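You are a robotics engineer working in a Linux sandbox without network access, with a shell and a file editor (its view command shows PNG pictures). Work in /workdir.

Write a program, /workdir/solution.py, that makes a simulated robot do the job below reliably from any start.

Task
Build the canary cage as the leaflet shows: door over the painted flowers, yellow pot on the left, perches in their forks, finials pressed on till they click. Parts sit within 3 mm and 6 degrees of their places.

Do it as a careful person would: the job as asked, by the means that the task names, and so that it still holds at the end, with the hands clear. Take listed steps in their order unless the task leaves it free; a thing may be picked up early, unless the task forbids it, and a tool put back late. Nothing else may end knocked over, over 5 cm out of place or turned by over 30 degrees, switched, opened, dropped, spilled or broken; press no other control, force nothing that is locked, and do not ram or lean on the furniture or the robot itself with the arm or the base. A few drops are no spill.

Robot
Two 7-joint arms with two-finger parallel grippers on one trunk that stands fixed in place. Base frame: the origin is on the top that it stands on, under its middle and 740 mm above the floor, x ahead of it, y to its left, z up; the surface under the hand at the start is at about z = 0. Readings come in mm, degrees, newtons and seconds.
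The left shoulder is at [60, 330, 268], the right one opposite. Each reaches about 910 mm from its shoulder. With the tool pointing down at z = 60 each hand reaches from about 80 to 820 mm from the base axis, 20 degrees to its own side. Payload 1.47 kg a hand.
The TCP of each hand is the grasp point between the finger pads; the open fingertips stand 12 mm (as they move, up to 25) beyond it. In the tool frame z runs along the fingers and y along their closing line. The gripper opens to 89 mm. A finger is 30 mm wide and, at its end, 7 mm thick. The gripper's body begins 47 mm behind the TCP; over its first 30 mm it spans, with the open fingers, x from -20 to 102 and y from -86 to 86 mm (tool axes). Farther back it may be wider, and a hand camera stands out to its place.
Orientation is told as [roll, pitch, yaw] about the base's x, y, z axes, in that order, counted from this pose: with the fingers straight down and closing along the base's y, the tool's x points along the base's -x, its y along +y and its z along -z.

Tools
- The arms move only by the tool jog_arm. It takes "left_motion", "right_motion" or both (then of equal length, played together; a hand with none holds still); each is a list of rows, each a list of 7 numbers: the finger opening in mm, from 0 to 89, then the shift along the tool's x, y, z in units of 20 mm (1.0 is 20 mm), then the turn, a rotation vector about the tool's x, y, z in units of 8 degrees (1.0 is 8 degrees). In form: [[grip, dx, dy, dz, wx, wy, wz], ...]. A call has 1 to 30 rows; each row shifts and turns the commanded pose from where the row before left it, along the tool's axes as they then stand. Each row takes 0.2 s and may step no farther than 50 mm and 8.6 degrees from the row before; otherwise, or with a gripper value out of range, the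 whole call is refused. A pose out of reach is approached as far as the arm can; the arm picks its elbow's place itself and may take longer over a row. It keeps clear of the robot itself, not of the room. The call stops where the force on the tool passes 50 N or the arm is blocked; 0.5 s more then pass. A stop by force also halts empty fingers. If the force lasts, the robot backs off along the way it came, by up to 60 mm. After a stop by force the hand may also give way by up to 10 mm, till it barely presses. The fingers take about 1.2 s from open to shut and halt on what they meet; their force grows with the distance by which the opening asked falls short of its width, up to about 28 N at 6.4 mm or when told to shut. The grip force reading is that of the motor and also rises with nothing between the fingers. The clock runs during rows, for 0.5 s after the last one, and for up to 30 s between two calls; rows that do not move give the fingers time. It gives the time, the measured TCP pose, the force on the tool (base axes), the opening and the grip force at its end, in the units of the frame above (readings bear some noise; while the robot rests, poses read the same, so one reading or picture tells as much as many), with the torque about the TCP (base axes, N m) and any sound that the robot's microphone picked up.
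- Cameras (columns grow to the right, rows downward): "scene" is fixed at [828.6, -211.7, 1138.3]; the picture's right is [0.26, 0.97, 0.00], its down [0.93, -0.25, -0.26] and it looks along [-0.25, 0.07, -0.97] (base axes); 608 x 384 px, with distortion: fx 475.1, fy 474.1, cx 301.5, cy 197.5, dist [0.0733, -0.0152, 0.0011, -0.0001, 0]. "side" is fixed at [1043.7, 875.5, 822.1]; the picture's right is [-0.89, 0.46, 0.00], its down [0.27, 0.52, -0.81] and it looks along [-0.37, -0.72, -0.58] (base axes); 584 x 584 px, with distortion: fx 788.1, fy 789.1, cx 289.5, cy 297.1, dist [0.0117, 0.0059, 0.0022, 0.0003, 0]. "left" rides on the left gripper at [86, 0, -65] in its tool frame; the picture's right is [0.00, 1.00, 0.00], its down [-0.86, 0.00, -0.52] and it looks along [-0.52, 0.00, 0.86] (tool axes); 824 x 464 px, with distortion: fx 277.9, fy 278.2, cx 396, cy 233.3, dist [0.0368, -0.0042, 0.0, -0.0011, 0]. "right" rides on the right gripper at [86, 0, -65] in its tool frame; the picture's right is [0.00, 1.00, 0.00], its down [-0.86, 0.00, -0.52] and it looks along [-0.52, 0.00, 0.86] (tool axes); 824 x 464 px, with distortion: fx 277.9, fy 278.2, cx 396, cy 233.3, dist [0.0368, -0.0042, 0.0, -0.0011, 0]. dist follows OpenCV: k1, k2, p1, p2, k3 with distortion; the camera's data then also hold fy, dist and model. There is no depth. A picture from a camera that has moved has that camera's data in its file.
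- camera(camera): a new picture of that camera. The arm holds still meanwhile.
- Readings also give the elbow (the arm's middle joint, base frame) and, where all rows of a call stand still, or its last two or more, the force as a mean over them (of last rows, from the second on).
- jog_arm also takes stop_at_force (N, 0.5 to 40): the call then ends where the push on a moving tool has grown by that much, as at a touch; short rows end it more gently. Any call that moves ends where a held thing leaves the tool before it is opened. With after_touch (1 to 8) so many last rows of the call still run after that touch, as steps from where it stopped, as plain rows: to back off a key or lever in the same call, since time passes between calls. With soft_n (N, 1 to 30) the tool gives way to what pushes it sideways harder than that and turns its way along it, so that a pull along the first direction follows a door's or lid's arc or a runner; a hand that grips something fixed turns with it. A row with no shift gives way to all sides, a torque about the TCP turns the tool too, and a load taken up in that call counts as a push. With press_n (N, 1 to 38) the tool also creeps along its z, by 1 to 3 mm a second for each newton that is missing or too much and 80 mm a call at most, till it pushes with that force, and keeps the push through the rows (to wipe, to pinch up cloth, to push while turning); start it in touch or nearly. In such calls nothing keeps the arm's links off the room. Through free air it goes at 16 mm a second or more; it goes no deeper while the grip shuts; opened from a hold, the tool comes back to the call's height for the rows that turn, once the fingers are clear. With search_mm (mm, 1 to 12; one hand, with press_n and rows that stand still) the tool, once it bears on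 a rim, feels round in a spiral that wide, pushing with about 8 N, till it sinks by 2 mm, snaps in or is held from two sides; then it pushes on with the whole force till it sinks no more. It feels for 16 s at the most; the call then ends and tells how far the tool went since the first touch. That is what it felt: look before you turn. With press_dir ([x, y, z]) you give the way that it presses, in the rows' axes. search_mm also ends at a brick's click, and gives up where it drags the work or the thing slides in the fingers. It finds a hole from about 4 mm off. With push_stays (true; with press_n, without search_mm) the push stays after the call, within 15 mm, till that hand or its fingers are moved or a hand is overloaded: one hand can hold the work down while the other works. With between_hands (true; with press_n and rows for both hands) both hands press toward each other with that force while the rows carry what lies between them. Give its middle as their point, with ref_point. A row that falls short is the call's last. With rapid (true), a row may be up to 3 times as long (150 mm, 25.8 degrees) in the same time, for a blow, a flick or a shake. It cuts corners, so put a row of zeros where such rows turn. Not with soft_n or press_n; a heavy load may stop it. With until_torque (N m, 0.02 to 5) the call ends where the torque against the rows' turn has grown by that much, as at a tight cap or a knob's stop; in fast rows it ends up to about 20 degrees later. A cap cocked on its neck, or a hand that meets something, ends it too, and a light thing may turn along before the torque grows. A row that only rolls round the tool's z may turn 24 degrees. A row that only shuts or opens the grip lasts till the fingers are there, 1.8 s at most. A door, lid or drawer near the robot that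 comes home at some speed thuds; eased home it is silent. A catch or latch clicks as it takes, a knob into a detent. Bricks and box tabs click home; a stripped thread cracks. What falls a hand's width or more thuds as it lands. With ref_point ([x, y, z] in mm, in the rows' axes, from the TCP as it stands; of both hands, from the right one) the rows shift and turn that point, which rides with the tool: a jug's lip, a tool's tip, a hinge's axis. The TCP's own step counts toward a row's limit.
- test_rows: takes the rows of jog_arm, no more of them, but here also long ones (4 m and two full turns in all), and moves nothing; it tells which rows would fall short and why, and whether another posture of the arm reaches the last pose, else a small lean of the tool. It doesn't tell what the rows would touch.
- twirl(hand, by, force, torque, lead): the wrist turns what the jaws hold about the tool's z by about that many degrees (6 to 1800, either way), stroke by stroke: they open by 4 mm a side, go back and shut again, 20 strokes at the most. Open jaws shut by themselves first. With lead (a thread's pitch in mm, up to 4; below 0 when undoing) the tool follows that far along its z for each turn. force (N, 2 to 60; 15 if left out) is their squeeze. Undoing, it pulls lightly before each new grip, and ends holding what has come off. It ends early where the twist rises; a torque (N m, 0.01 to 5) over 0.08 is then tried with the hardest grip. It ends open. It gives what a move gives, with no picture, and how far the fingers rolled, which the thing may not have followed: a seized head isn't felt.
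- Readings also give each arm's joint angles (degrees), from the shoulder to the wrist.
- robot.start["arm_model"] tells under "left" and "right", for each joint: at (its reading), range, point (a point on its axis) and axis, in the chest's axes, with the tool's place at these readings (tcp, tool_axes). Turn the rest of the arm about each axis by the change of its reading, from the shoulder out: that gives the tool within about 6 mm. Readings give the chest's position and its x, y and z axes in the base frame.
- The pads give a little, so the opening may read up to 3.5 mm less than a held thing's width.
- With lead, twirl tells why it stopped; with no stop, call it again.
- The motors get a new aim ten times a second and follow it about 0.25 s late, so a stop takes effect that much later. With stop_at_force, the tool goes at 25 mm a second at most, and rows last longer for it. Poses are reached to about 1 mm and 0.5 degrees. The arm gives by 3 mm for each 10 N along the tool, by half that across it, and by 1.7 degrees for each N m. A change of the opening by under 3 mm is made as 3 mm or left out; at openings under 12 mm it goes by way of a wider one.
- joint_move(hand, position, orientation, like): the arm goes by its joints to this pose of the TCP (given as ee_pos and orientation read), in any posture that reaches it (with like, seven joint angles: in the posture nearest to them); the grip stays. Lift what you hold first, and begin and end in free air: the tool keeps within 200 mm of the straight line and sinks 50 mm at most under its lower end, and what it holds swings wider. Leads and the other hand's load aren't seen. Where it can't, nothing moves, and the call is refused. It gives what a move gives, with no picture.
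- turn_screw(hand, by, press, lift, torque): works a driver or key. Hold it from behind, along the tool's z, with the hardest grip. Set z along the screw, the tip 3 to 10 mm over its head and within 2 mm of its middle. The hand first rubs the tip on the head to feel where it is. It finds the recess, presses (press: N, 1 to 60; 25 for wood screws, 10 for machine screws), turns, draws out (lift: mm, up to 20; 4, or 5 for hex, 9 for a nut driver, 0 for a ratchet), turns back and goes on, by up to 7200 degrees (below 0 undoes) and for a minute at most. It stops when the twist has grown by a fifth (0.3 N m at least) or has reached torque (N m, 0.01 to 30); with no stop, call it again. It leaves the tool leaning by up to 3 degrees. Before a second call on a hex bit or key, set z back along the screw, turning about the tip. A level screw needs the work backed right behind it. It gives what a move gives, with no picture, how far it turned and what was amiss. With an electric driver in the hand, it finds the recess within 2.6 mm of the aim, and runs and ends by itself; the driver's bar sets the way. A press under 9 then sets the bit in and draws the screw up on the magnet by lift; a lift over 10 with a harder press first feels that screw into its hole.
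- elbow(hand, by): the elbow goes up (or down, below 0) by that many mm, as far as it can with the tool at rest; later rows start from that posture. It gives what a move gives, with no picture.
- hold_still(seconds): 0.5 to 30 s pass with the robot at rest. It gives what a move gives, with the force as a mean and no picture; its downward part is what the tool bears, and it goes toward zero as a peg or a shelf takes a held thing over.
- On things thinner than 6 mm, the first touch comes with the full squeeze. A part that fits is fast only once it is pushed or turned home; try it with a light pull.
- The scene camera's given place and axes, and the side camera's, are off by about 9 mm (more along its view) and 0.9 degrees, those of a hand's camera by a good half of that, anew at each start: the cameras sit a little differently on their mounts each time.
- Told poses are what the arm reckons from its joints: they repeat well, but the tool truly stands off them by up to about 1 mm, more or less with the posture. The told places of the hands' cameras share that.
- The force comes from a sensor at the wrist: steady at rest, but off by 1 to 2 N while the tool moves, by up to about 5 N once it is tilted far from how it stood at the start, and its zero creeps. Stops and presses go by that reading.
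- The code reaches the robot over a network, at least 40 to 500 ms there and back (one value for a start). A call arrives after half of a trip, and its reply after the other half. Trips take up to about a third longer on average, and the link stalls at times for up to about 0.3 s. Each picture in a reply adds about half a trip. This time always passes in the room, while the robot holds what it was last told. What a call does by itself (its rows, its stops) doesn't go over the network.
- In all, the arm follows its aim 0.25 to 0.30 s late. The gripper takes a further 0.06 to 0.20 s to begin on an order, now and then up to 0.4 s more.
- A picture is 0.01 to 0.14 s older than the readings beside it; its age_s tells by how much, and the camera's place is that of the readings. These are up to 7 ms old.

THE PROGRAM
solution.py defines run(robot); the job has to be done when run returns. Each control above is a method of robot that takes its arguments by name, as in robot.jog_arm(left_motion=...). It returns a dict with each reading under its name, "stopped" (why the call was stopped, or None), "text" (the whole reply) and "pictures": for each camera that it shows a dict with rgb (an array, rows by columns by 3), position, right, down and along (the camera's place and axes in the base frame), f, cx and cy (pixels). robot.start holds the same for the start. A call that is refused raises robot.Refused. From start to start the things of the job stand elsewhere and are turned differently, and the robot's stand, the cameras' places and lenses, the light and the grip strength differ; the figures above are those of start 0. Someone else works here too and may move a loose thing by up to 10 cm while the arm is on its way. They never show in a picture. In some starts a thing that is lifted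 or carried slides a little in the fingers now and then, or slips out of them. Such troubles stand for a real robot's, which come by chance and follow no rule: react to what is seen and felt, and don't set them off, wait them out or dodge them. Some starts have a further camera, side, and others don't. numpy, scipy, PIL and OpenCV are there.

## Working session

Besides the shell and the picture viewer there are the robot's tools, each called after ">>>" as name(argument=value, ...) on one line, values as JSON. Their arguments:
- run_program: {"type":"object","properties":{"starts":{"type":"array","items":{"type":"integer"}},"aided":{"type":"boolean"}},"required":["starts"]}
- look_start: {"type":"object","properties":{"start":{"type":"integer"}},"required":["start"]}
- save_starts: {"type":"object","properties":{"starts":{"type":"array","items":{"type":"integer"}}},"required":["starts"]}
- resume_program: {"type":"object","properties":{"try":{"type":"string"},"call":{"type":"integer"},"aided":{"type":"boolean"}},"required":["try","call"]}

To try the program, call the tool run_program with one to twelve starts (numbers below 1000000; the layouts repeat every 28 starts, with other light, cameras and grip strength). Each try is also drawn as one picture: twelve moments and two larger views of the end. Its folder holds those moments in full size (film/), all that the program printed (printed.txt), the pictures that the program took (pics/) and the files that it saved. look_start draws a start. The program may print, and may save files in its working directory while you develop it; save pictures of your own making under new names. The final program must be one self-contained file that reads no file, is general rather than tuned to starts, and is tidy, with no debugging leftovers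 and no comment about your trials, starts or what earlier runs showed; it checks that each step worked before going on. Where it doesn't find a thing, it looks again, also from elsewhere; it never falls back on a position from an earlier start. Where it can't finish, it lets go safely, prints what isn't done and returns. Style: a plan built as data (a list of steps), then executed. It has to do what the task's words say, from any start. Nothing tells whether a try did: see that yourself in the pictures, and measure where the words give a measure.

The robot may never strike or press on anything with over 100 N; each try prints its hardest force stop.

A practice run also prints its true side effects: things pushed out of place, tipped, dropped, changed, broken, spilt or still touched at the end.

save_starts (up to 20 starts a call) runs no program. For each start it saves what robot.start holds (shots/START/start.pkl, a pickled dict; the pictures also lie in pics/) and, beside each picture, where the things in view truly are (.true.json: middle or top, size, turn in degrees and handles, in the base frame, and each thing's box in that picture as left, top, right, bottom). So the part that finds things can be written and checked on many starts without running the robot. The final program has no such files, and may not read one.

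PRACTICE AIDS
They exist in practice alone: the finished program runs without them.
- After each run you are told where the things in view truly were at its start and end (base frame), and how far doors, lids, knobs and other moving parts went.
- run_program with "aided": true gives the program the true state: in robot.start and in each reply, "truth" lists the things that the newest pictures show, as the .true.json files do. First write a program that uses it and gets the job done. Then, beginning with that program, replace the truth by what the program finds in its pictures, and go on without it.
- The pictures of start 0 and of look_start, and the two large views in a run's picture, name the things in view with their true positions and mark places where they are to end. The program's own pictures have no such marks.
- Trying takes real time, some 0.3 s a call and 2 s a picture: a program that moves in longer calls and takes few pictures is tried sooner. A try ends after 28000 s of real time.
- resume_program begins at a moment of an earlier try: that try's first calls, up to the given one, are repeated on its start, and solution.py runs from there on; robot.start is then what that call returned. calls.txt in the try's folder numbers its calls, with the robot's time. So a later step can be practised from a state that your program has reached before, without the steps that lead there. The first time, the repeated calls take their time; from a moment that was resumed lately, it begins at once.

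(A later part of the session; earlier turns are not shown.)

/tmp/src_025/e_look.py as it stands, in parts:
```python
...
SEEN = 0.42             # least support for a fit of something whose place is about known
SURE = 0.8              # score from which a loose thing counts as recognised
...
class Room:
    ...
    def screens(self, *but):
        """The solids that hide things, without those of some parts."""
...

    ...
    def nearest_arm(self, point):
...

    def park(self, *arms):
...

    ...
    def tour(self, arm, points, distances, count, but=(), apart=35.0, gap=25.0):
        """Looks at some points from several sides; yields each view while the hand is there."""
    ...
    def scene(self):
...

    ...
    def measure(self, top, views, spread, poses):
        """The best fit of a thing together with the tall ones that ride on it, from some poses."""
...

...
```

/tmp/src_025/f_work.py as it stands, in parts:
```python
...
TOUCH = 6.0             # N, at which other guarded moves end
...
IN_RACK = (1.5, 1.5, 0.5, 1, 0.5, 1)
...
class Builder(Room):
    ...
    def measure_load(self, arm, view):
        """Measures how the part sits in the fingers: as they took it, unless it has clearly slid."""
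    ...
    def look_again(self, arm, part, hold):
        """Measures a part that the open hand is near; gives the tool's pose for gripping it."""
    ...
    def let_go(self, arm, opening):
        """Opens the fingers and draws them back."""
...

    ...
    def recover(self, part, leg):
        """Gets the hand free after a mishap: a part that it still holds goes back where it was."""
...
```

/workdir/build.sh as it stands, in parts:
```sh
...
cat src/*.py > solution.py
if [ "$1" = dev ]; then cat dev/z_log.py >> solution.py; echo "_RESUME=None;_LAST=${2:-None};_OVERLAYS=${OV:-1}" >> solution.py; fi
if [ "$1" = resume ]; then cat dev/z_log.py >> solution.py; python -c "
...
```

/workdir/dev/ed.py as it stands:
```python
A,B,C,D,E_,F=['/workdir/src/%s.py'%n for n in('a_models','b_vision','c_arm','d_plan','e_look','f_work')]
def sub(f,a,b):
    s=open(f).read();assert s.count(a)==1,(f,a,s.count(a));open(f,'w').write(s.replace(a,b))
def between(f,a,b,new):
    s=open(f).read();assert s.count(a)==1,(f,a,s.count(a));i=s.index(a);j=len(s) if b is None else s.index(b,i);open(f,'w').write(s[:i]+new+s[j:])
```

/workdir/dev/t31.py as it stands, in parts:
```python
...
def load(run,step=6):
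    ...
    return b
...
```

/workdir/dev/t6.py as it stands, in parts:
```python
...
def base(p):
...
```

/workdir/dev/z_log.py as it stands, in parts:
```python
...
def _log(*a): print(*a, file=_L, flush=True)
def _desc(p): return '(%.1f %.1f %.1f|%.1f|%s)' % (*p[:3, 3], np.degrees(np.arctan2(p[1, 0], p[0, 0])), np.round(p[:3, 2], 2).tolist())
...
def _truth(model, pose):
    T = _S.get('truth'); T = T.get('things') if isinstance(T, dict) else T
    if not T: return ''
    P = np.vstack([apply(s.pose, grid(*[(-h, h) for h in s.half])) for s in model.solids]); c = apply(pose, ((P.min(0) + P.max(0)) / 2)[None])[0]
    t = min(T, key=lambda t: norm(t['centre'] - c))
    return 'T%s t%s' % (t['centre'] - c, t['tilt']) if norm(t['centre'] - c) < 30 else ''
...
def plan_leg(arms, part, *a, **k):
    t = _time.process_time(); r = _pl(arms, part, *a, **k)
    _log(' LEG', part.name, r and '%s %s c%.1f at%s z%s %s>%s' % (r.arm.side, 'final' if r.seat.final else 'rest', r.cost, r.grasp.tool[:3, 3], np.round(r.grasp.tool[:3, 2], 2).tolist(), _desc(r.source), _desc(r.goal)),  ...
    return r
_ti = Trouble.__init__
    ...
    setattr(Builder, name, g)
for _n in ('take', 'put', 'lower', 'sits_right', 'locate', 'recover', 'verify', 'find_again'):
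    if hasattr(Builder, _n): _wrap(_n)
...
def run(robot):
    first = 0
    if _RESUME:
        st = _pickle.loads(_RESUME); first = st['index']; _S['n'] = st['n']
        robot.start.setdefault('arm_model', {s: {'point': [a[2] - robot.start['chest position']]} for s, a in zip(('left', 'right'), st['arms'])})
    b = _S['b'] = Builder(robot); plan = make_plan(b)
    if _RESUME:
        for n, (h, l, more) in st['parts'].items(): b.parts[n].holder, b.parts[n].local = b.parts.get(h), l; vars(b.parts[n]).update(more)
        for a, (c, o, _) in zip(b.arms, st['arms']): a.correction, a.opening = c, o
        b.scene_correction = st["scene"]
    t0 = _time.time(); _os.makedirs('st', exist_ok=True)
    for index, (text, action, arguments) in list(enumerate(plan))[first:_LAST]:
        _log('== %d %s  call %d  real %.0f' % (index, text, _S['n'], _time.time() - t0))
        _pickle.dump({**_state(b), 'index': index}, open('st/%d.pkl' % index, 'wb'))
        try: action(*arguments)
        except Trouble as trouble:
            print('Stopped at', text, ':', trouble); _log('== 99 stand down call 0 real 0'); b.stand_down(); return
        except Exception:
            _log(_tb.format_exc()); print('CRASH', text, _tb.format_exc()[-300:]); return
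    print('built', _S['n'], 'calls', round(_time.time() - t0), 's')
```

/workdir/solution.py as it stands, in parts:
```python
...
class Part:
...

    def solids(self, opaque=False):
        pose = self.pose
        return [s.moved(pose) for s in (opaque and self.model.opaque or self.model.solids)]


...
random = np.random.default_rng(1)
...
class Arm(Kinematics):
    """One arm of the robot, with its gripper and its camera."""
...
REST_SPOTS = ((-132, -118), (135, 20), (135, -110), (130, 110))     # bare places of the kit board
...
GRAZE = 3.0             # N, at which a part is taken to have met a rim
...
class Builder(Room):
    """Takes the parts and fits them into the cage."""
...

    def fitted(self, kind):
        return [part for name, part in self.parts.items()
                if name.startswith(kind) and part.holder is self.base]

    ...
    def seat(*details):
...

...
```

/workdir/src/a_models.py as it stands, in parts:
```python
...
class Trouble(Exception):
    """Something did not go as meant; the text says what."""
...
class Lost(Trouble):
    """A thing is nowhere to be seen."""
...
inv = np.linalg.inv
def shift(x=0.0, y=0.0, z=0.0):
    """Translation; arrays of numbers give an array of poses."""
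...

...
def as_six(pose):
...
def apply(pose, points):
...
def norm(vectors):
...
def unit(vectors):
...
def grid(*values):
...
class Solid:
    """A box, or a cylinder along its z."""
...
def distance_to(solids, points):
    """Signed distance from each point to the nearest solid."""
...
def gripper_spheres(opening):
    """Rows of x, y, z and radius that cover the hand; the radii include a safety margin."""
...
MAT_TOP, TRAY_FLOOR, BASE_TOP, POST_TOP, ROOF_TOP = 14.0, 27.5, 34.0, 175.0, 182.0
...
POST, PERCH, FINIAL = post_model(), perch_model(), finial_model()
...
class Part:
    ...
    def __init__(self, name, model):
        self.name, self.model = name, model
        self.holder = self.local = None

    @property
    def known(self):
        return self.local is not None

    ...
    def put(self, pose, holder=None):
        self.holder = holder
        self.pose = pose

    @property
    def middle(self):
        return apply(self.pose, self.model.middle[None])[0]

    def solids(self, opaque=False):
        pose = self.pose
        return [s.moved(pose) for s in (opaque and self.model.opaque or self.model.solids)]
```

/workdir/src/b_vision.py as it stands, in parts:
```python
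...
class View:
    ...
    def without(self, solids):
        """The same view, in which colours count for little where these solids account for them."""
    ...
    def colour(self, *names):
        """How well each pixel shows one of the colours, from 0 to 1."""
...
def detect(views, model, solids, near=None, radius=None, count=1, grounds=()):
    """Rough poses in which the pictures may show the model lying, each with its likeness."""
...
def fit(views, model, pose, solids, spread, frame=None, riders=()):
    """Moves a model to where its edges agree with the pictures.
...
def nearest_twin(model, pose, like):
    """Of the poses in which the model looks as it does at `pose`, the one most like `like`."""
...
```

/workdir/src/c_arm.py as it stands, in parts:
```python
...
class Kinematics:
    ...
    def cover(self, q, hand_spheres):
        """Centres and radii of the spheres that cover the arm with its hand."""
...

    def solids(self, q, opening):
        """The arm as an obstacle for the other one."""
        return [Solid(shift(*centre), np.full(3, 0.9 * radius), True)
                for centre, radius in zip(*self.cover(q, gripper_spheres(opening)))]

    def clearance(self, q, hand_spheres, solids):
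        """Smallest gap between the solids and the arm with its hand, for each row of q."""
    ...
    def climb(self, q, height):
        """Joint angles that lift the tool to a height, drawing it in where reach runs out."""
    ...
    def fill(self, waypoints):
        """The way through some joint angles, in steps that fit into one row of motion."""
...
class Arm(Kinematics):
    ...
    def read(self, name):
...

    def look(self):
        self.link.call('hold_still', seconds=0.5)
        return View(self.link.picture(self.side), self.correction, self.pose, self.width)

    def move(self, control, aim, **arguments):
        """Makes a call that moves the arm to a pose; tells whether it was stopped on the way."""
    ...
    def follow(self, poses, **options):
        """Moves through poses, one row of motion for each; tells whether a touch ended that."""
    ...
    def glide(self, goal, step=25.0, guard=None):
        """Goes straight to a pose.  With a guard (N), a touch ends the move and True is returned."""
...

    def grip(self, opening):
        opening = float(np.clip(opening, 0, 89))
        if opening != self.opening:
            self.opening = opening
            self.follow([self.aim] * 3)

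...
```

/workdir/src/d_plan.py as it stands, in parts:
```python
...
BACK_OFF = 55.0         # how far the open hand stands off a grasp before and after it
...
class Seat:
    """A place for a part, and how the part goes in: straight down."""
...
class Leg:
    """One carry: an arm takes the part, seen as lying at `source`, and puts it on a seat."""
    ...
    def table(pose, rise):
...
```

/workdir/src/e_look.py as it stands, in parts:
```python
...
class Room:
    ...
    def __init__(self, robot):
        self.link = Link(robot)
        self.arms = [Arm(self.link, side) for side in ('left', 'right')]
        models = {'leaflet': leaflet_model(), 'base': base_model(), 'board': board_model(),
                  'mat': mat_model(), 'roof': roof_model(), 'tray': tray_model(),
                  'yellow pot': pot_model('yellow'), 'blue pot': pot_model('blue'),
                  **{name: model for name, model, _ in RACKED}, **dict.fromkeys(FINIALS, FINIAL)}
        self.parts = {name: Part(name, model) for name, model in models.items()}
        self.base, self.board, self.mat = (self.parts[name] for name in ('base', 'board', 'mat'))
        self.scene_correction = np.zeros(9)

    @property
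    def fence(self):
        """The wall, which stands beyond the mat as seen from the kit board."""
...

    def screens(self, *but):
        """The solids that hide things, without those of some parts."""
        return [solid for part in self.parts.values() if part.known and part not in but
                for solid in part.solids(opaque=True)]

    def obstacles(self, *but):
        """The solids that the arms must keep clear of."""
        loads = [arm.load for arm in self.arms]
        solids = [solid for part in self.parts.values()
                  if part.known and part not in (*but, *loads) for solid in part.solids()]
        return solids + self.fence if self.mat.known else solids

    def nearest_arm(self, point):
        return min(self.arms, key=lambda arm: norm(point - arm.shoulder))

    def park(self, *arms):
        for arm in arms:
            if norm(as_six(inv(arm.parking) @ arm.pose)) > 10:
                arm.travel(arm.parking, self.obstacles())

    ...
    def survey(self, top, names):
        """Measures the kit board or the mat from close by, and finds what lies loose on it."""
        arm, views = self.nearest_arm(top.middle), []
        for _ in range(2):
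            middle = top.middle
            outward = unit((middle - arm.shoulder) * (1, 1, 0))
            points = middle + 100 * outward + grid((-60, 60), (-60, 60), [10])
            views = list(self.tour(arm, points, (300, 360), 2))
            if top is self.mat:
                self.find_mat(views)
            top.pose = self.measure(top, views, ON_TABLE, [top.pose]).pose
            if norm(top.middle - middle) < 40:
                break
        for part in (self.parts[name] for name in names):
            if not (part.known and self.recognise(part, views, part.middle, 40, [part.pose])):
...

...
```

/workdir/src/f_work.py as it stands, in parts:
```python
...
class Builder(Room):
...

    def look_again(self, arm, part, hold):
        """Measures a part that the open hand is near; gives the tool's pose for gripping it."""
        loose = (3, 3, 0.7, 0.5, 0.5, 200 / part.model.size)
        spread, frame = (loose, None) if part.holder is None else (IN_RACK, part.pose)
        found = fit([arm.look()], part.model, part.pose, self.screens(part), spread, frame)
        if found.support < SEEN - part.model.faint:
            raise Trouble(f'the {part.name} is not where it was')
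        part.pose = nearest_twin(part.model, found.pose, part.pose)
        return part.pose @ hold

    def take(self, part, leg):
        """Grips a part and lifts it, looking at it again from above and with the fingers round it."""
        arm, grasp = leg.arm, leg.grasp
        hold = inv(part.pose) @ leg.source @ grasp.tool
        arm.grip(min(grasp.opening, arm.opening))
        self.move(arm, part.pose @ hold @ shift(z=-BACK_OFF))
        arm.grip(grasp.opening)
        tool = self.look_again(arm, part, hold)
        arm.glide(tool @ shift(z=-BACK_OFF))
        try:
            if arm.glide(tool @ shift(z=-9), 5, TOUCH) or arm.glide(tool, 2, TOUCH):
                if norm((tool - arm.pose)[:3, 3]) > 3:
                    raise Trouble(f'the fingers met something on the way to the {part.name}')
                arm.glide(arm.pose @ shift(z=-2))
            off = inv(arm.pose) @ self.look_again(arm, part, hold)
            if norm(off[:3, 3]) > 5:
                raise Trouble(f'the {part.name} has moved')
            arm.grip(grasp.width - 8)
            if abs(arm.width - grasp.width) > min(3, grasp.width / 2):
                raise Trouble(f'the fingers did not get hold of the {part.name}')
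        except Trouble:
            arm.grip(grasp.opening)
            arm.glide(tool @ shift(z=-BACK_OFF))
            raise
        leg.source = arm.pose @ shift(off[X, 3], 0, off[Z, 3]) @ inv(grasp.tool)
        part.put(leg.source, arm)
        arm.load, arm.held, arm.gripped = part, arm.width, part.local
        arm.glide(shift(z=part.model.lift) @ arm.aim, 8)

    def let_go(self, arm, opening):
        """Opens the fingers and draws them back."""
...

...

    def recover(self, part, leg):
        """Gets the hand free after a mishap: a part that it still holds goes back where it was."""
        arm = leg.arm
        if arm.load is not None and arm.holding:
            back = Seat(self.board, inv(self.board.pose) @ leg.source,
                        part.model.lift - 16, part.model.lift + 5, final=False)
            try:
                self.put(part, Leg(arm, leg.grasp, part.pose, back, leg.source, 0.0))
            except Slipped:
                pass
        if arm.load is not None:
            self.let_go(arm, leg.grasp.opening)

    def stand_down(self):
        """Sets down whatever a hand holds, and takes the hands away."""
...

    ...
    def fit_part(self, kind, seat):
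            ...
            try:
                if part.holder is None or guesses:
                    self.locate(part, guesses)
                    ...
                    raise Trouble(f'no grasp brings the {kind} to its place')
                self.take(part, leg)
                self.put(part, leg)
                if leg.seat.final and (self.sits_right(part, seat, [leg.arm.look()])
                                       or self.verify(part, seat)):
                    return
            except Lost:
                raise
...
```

```bash
cd /workdir && cp -r src /tmp/src_026pre && cat > /tmp/e1.py <<'EOF'
exec(open('/workdir/dev/ed.py').read())
sub(A,"""        self.holder = self.local = None

    @property
    def known""","""        self.holder = self.local = None
        self.trace = None       # once it is lost: the place over which it last was

    @property
    def known""")
sub(A,"""        self.pose = pose

    @property
    def middle""","""        self.pose = pose

    def lose(self):
        if self.known:
            self.trace = np.r_[self.middle[:2], BASE_TOP]
        self.holder = self.local = None

    @property
    def middle""")
sub(C,"""    def solids(self, q, opening):
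        \"\"\"The arm as an obstacle for the other one.\"\"\"
        return [Solid(shift(*centre), np.full(3, 0.9 * radius), True)
                for centre, radius in zip(*self.cover(q, gripper_spheres(opening)))]

""","")
sub(C,"""    def look(self):
""","""    def solids(self):
        \"\"\"The arm as an obstacle for the other one.\"\"\"
        return [Solid(shift(*centre), np.full(3, 0.9 * radius), True)
                for centre, radius in zip(*self.cover(self.posture, gripper_spheres(self.width)))]

    def look(self):
""")
sub(C,"""    def grip(self, opening):
""","""    def rise(self, height):
        self.follow(self.tool(self.fill(self.climb(self.posture, height))[1:]))

    def grip(self, opening):
""")
sub(E_,"""        self.scene_correction = np.zeros(9)

""","""        self.scene_correction = np.zeros(9)
        self.waiting = None     # an arm that holds a part out while the other one moves

""")
between(E_,"    def screens(self, *but):","    def nearest_arm",'''    def screens(self, *but):
        """The solids that hide things, without those of some parts."""
        solids = [solid for part in self.parts.values() if part.known and part not in but
                  for solid in part.solids(opaque=True)]
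        return solids + self.waiting.solids() if self.waiting else solids

    def obstacles(self, *but):
        """The solids that the arms must keep clear of."""
        loads = [arm.load for arm in self.arms if arm is not self.waiting]
        solids = [solid for part in self.parts.values()
                  if part.known and part not in (*but, *loads) for solid in part.solids()]
        solids += self.waiting.solids() if self.waiting else []
        return solids + self.fence if self.mat.known else solids

''')
sub(E_,"""            if norm(as_six(inv(arm.parking) @ arm.pose)) > 10:""","""            if arm is not self.waiting and norm(as_six(inv(arm.parking) @ arm.pose)) > 10:""")
between(E_,"        for part in (self.parts[name] for name in names):",None,'''        parts = [self.parts[name] for name in names]
        for part in parts:
            if not (part.known and self.recognise(part, views, part.middle, 40, [part.pose])):
                part.lose()
                self.recognise(part, views, top.middle, 260)
        for part in parts:
            if not part.known:
                self.locate(part)

    def alike(self, part):
        """The other known things that have a part's colour."""
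        return [other for other in self.parts.values()
                if other.known and other is not part and part.model.colours[0] in other.model.colours]

    def masked(self, part, views):
        """Views in which a part stands out from the known things of its colour."""
        solids = [solid for other in self.alike(part) for solid in other.solids()[other.model.plinth:]]
        return [view.without(solids) for view in views]

    def recognise(self, part, views, near, radius, guesses=()):
        """Looks for a part in some pictures, and notes its pose if it is there."""
        model = part.model
        by_cage = distance_to(self.base.solids(), near * (1, 1, 0)) < radius
        grounds = (TRAY_FLOOR, BASE_TOP) if by_cage else ()
        for score, found in views and recognise(self.masked(part, views), model, self.screens(part),
                                                near, radius, grounds, guesses):
            middle = apply(found.pose, model.middle[None])[0]
            if score > SURE - 1.5 * model.faint and all(norm(middle - other.middle) > 14 for other in self.alike(part)):
                part.put(found.pose)
                return True
        return False

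    def inspect(self, part, near, radius, guesses=()):
        """Looks for a part near a place, from several sides."""
        reach = max(1.1 * part.model.size, np.clip(2.2 * radius, 170, 330)) * np.array([1, 1.3, 1.6])
        count = 2 if radius < 100 else 3
        points = near + grid((-8, 8), (-8, 8), [5])
        views = list(self.tour(self.nearest_arm(near), points, reach, count, [part]))
        if part.model is FINIAL:
            found = self.measure(self.mat, views, (1.5, 1.5, 0.3, 0.1, 0.1, 0.4), [self.mat.pose])
            self.mat.pose = found.pose if found.support > SEEN else self.mat.pose
        return self.recognise(part, views, near, radius, guesses)

    def haunts(self, part):
        """Places at which to look for a lost part, each with a radius; the likeliest come first."""
        if part.trace is not None:
            yield part.trace, 140
        tried = []
        for score, pose in detect(self.masked(part, [self.scene()]), part.model, self.screens(), count=3):
            place = apply(pose, part.model.middle[None])[0]
            if score > 0.25 and len(tried) < 3 and all(norm(place - other) > 30 for other in tried):
                tried.append(place)
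                yield place, 45
        along = self.mat.middle - self.board.middle
        for share, out in grid((0, 1, 0.5, -0.2, 1.2), (110, -60, -230)):
            yield self.board.middle + share * along + out * unit(np.cross((0, 0, 1), along)), 200

    def locate(self, part, guesses=()):
        """Finds a part: where it last was, then round there, then anywhere on the table."""
        if part.known and self.inspect(part, part.middle, 15, [part.pose, *guesses]):
            return
        part.lose()
        for place, radius in self.haunts(part):
            if self.inspect(part, place, radius, guesses) and self.inspect(part, part.middle, 15, [part.pose]):
                return
            part.lose()
        raise Lost(f'the {part.name} is not to be found')
''')
between(F,"    def look_again(self","    def let_go",'''    def look_again(self, arm, part, hold):
        """Measures a part that the open hand is near; gives the tool's pose for gripping it."""
        sway = 200 / part.model.size
        if part.holder is self.board:
            spread, frame = IN_RACK, part.pose
        else:
            spread, frame = (3, 3, 3, sway, sway, sway) if self.waiting else (3, 3, 0.7, 0.5, 0.5, sway), None
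        found = fit([arm.look()], part.model, part.pose, self.screens(part), spread, frame)
        if found.support < SEEN - part.model.faint:
            raise Trouble(f'the {part.name} is not where it was')
        part.pose = nearest_twin(part.model, found.pose, part.pose)
        return part.pose @ hold

    def seize(self, part, leg):
        """Grips a part, looking at it again from close by and with the fingers round it."""
        arm, grasp = leg.arm, leg.grasp
        hold = inv(part.pose) @ leg.source @ grasp.tool
        arm.grip(min(grasp.opening, arm.opening))
        self.move(arm, part.pose @ hold @ shift(z=-BACK_OFF))
        arm.grip(grasp.opening)
        tool = self.look_again(arm, part, hold)
        arm.glide(tool @ shift(z=-BACK_OFF))
        try:
            if not grasp.steady:
                arm.glide(tool @ shift(z=-22), 5, TOUCH)
                tool = self.look_again(arm, part, hold)
                arm.glide(tool @ shift(z=-22))
            if arm.glide(tool @ shift(z=-9), 5, TOUCH) or arm.glide(tool, 2, TOUCH):
                if norm((tool - arm.pose)[:3, 3]) > 3:
                    raise Trouble(f'the fingers met something on the way to the {part.name}')
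                arm.glide(arm.pose @ shift(z=-2))
            off = inv(arm.pose) @ self.look_again(arm, part, hold)
            if norm(off[:3, 3]) > 5:
                raise Trouble(f'the {part.name} has moved')
            arm.grip(grasp.width - 8)
            if abs(arm.width - grasp.width) > min(3, grasp.width / 2):
                raise Trouble(f'the fingers did not get hold of the {part.name}')
        except Trouble:
            arm.grip(grasp.opening)
            arm.glide(tool @ shift(z=-BACK_OFF))
            raise
        leg.source = arm.pose @ shift(off[X, 3], 0, off[Z, 3]) @ inv(grasp.tool)
        part.put(leg.source, arm)
        arm.load, arm.held, arm.gripped = part, arm.width, part.local

    def take(self, part, leg):
        self.seize(part, leg)
        leg.arm.glide(shift(z=part.model.lift) @ leg.arm.aim, 8)

    def hand_over(self, part, leg):
        """Holds a part out in mid air, where the other hand takes it with a better grasp."""
        giver, taker = leg.arm, leg.relay.arm
        self.move(giver, leg.goal @ inv(part.local))
        self.waiting = giver
        try:
            for _ in range(3):
                self.measure_load(giver, giver.look())
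                leg.relay.source = part.pose
                with suppress(Trouble):
                    self.seize(part, leg.relay)
                if taker.load is part or not giver.holding:
                    break
            if taker.load is not part:
                raise Trouble(f'the {taker.side} hand could not take the {part.name} over')
            self.waiting, giver.load = taker, None
            giver.grip(leg.grasp.opening)
            giver.glide(giver.aim @ shift(z=-BACK_OFF), 8)
        finally:
            self.park(*self.arms)
            self.waiting = None

''')
between(F,"    def recover(self","    def stand_down",'''    def recover(self, part, leg):
        """Gets the hand free after a mishap: a part that it still holds goes back where it was."""
        arm = leg.arm
        if arm.load is not None and arm.holding:
            back = Seat(self.board, inv(self.board.pose) @ leg.source,
                        part.model.lift - 16, part.model.lift + 5, final=False)
            with suppress(Slipped):
                self.put(part, Leg(arm, leg.grasp, part.pose, back, leg.source, 0.0))
        if arm.load is not None:
            self.let_go(arm, leg.grasp.opening)
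            part.lose()
            arm.rise(300)

''')
sub(F,"""                self.take(part, leg)
                self.put(part, leg)
""","""                self.take(part, leg)
                while leg.relay:
                    self.hand_over(part, leg)
                    leg = leg.relay
                self.put(part, leg)
""")
sub(F,"""                if part.holder is None or guesses:""","""                if part.holder is not self.board or guesses:""")
EOF
python /tmp/e1.py && grep -n "solids(" src/d_plan.py; for r in runs/0[12]*; do grep -B3 -H 'Slipped' $r/log.txt 2>/dev/null | grep -E '#|Slip' | cut -c1-190 | tail -3; done
```

```text
runs/010_start4/log.txt-   #106 t188 jog r1 [ 639.6 -170.1   73.8] w3.2 F[0.2 0.1 0.4] j3=1   
runs/010_start4/log.txt-   #107 t188 jog r1 [ 639.  -171.    71.9] w0.0 F[ 0.2 -0.2  0. ] j3=1  stopped in row 1 (right hand): the held thing left the tool; the commanded pose is now the mea
runs/010_start4/log.txt: !! Slipped it slipped out of the right hand
runs/012_start24/log.txt-   #92 t178 jog r3 [ 627.2 -418.5   46.9] w2.8 F[ 0.4 -0.3  0.6] j3=-1   
runs/012_start24/log.txt-   #93 t179 jog r5 [ 627.3 -418.8   87.1] w0.0 F[ 0.2 -0.1  0. ] j3=-1  stopped in row 5 (right hand): the held thing left the tool; the commanded pose is now the me
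runs/012_start24/log.txt: !! Slipped it slipped out of the right hand
runs/019_start4/log.txt-   #501 t793 jog r4 [521.1 121.6 190.1] w6.1 F[-0.2 -0.2 -0.7] j3=2   
runs/019_start4/log.txt-   #502 t795 jog r9 [519.9 120.6 286.2] w0.0 F[ 0.1  0.  -0.7] j3=2  stopped in row 4 (right hand): the held thing left the tool; the commanded pose is now the measur
runs/019_start4/log.txt: !! Slipped it slipped out of the right hand
runs/021_start12/log.txt-   #840 t1507 joi r [443.   21.9 155.5] w16.6 F[-0.4  0.1  1.4] j3=1   
runs/021_start12/log.txt-   #841 t1508 jog r3 [444.2  22.   75.4] w9.6 F[-0.6  0.1  1.6] j3=1  stopped in row 3 (right hand): the held thing left the tool; the commanded pose is now the meas
runs/021_start12/log.txt: !! Slipped it slipped out of the right hand
runs/024_start24/log.txt-   #387 t603 jog r4 [519.1  66.2 190.1] w5.9 F[ 0.1  0.2 -0.7] j3=0   
runs/024_start24/log.txt-   #388 t605 jog r8 [510.6  57.7 390.9] w0.0 F[-0.1  0.   0.1] j3=-0  stopped in row 8 (right hand): the held thing left the tool; the commanded pose is now the meas
runs/024_start24/log.txt: !! Slipped it slipped out of the right hand
runs/024_start4/log.txt-   #303 t528 jog r5 [426.2 252.7 216.7] w20.0 F[ 0.   0.3 -0.3] j3=0   
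runs/024_start4/log.txt-   #304 t529 jog r3 [426.2 252.5 294.7] w11.6 F[0.2 0.1 0. ] j3=0  stopped in row 3 (right hand): the held thing left the tool; the commanded pose is now the measured
runs/024_start4/log.txt: !! Slipped it slipped out of the right hand
```

```bash
cd /workdir && cat > /tmp/e2.py <<'EOF'
exec(open('/workdir/dev/ed.py').read())
between(F,"    def recover(self","    def fitted(self",'''    def set_down(self, arm):
        """Lowers what a hand holds onto a bare place, and lets go."""
        part = arm.load
        with suppress(Slipped):
            for spot in apply(self.board.pose, np.c_[REST_SPOTS, np.zeros(len(REST_SPOTS))]):
                with suppress(NoWay):
                    self.move(arm, shift(*(spot - part.middle)[:2], 2 * BASE_TOP - part.bottom) @ arm.pose)
                    break
            arm.glide(shift(z=-part.bottom) @ arm.aim, 4, GRAZE)
        self.let_go(arm, arm.held + 14)

    def recover(self, part, leg):
        """Gets the hand free after a mishap: a part that it still holds goes back where it was."""
        arm = leg.arm
        if arm.load is not None and arm.holding and leg.source is not None:
            back = Seat(self.board, inv(self.board.pose) @ leg.source,
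                        part.model.lift - 16, part.model.lift + 5, final=False)
            with suppress(Trouble):
                self.put(part, Leg(arm, leg.grasp, part.pose, back, leg.source, 0.0))
        if arm.load is not None:
            if arm.holding:
                self.set_down(arm)
            else:
                self.let_go(arm, leg.grasp.opening)
            part.lose()
            arm.rise(300)

    def stand_down(self):
        """Sets down whatever a hand holds, and takes the hands away."""
        for arm in self.arms:
            with suppress(Trouble):
                if arm.load is not None:
                    self.set_down(arm)
            with suppress(Trouble):
                self.park(arm)

''')
sub(F,"""            self.waiting, giver.load = taker, None
""","""            self.waiting, giver.load, leg.relay.source = taker, None, None
""")
sub(A,"""    def solids(self, opaque=False):""","""    @property
    def bottom(self):
        return apply(self.pose, self.model.skin)[:, Z].min()

    def solids(self, opaque=False):""")
Zf='/workdir/dev/z_log.py'
sub(Zf,"""    _log(' LEG', part.name, r and '%s %s c%.1f at%s z%s %s>%s' % (r.arm.side, 'final' if r.seat.final else 'rest', r.cost, r.grasp.tool[:3, 3], np.round(r.grasp.tool[:3, 2], 2).tolist(), _desc(r.source), _desc(r.goal)), '%.1fs' % (_time.process_time() - t))
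    return r""","""    first = r
    while True:
        _log(' LEG', part.name, r and '%s %s c%.1f at%s z%s %s>%s' % (r.arm.side, 'relay' if r.relay else 'final' if r.seat.final else 'rest', r.cost, r.grasp.tool[:3, 3], np.round(r.grasp.tool[:3, 2], 2).tolist(), _desc(r.source), _desc(r.goal)), '%.1fs' % (_time.process_time() - t))
        r = r and r.relay
        if not r: return first
_rng = np.random.default_rng()
_tk = Builder.take
def _take(self, part, leg):
    _tk(self, part, leg)
    kind = part.name.split()[-1] if not part.name[-1].isdigit() else part.name.split()[-2]
    n = _S.setdefault('drops', {})
    if _rng.random() < _DROPS.get(kind, 0) and n.get(kind, 0) < 2 and part.name not in n and part is not self.base:
        n[kind] = n.get(kind, 0) + 1; n[part.name] = 1
        _S['drop'] = _rng.integers(1, 14)
_fo = Arm.follow
def _follow(self, poses, **o):
    if self.load is not None and _S.get('drop') and not o and len(poses) > 1 and norm((poses[-1] - self.aim)[:3, 3]) > 20:
        if _S['drop'] <= len(poses):
            k = _S.pop('drop'); _fo(self, poses[:k]); load, op = self.load, self.opening
            _log(' !! DEV DROP', load.name, _desc(load.pose)); self.load = None
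            self.grip(self.width + 5); self.load = load; self.grip(op)
            return _fo(self, poses[k:])
        _S['drop'] -= len(poses)
    return _fo(self, poses, **o)
Builder.take = _take; Arm.follow = _follow
_lo = Builder.lower
def _lower(self, *a): _S.pop('drop', None); return _lo(self, *a)
Builder.lower = _lower""")
sub(Zf,"'verify', 'find_again')","'verify', 'find_again', 'hand_over', 'set_down')")
sub(Zf,"""list(enumerate(plan))[first:_LAST]:
""","""list(enumerate(plan))[first:_LAST]:
        if index in _SKIP: continue
""")
sub(Zf,"""'truth'); T = T""","""'truth'); T = T""")
EOF
python /tmp/e2.py && sed -i 's/_OVERLAYS=${OV:-1}"/_OVERLAYS=${OV:-1};_DROPS=${DROPS:-dict()};_SKIP=${SKIP:-()}"/; s/_OVERLAYS=1'"'"')/_OVERLAYS=1;_DROPS=${DROPS:-dict()};_SKIP=${SKIP:-()}'"'"')/' build.sh && cat build.sh
DROPS='dict(post=.35,panel=.5)' SKIP='(7,8,9)' ./build.sh dev 18 && tail -1 solution.py; df -h /workdir | tail -1
```

```text
#!/bin/bash
# usage: build.sh final | build.sh dev [last step] | build.sh resume RUNDIR STEP [last step]
cd /workdir
cat src/*.py > solution.py
if [ "$1" = dev ]; then cat dev/z_log.py >> solution.py; echo "_RESUME=None;_LAST=${2:-None};_OVERLAYS=${OV:-1};_DROPS=${DROPS:-dict()};_SKIP=${SKIP:-()}" >> solution.py; fi
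if [ "$1" = resume ]; then cat dev/z_log.py >> solution.py; python -c "
import pickle,sys
b=open('runs/$2/st/$3.pkl','rb').read();print('_RESUME=',b,';_LAST=${4:-None};_OVERLAYS=1;_DROPS=${DROPS:-dict()};_SKIP=${SKIP:-()}');print('resume at call',pickle.loads(b)['n'],file=sys.stderr)" >> solution.py; fi
python -c "exec(open('/workdir/solution.py').read().replace(\"open('log.txt', 'w')\",'None').replace(\"open('fits.pkl', 'wb')\",'None'))"
_RESUME=None;_LAST=18;_OVERLAYS=1;_DROPS=dict(post=.35,panel=.5);_SKIP=(7,8,9)
/dev/vda        252G  4.2G   78G   6% /
```

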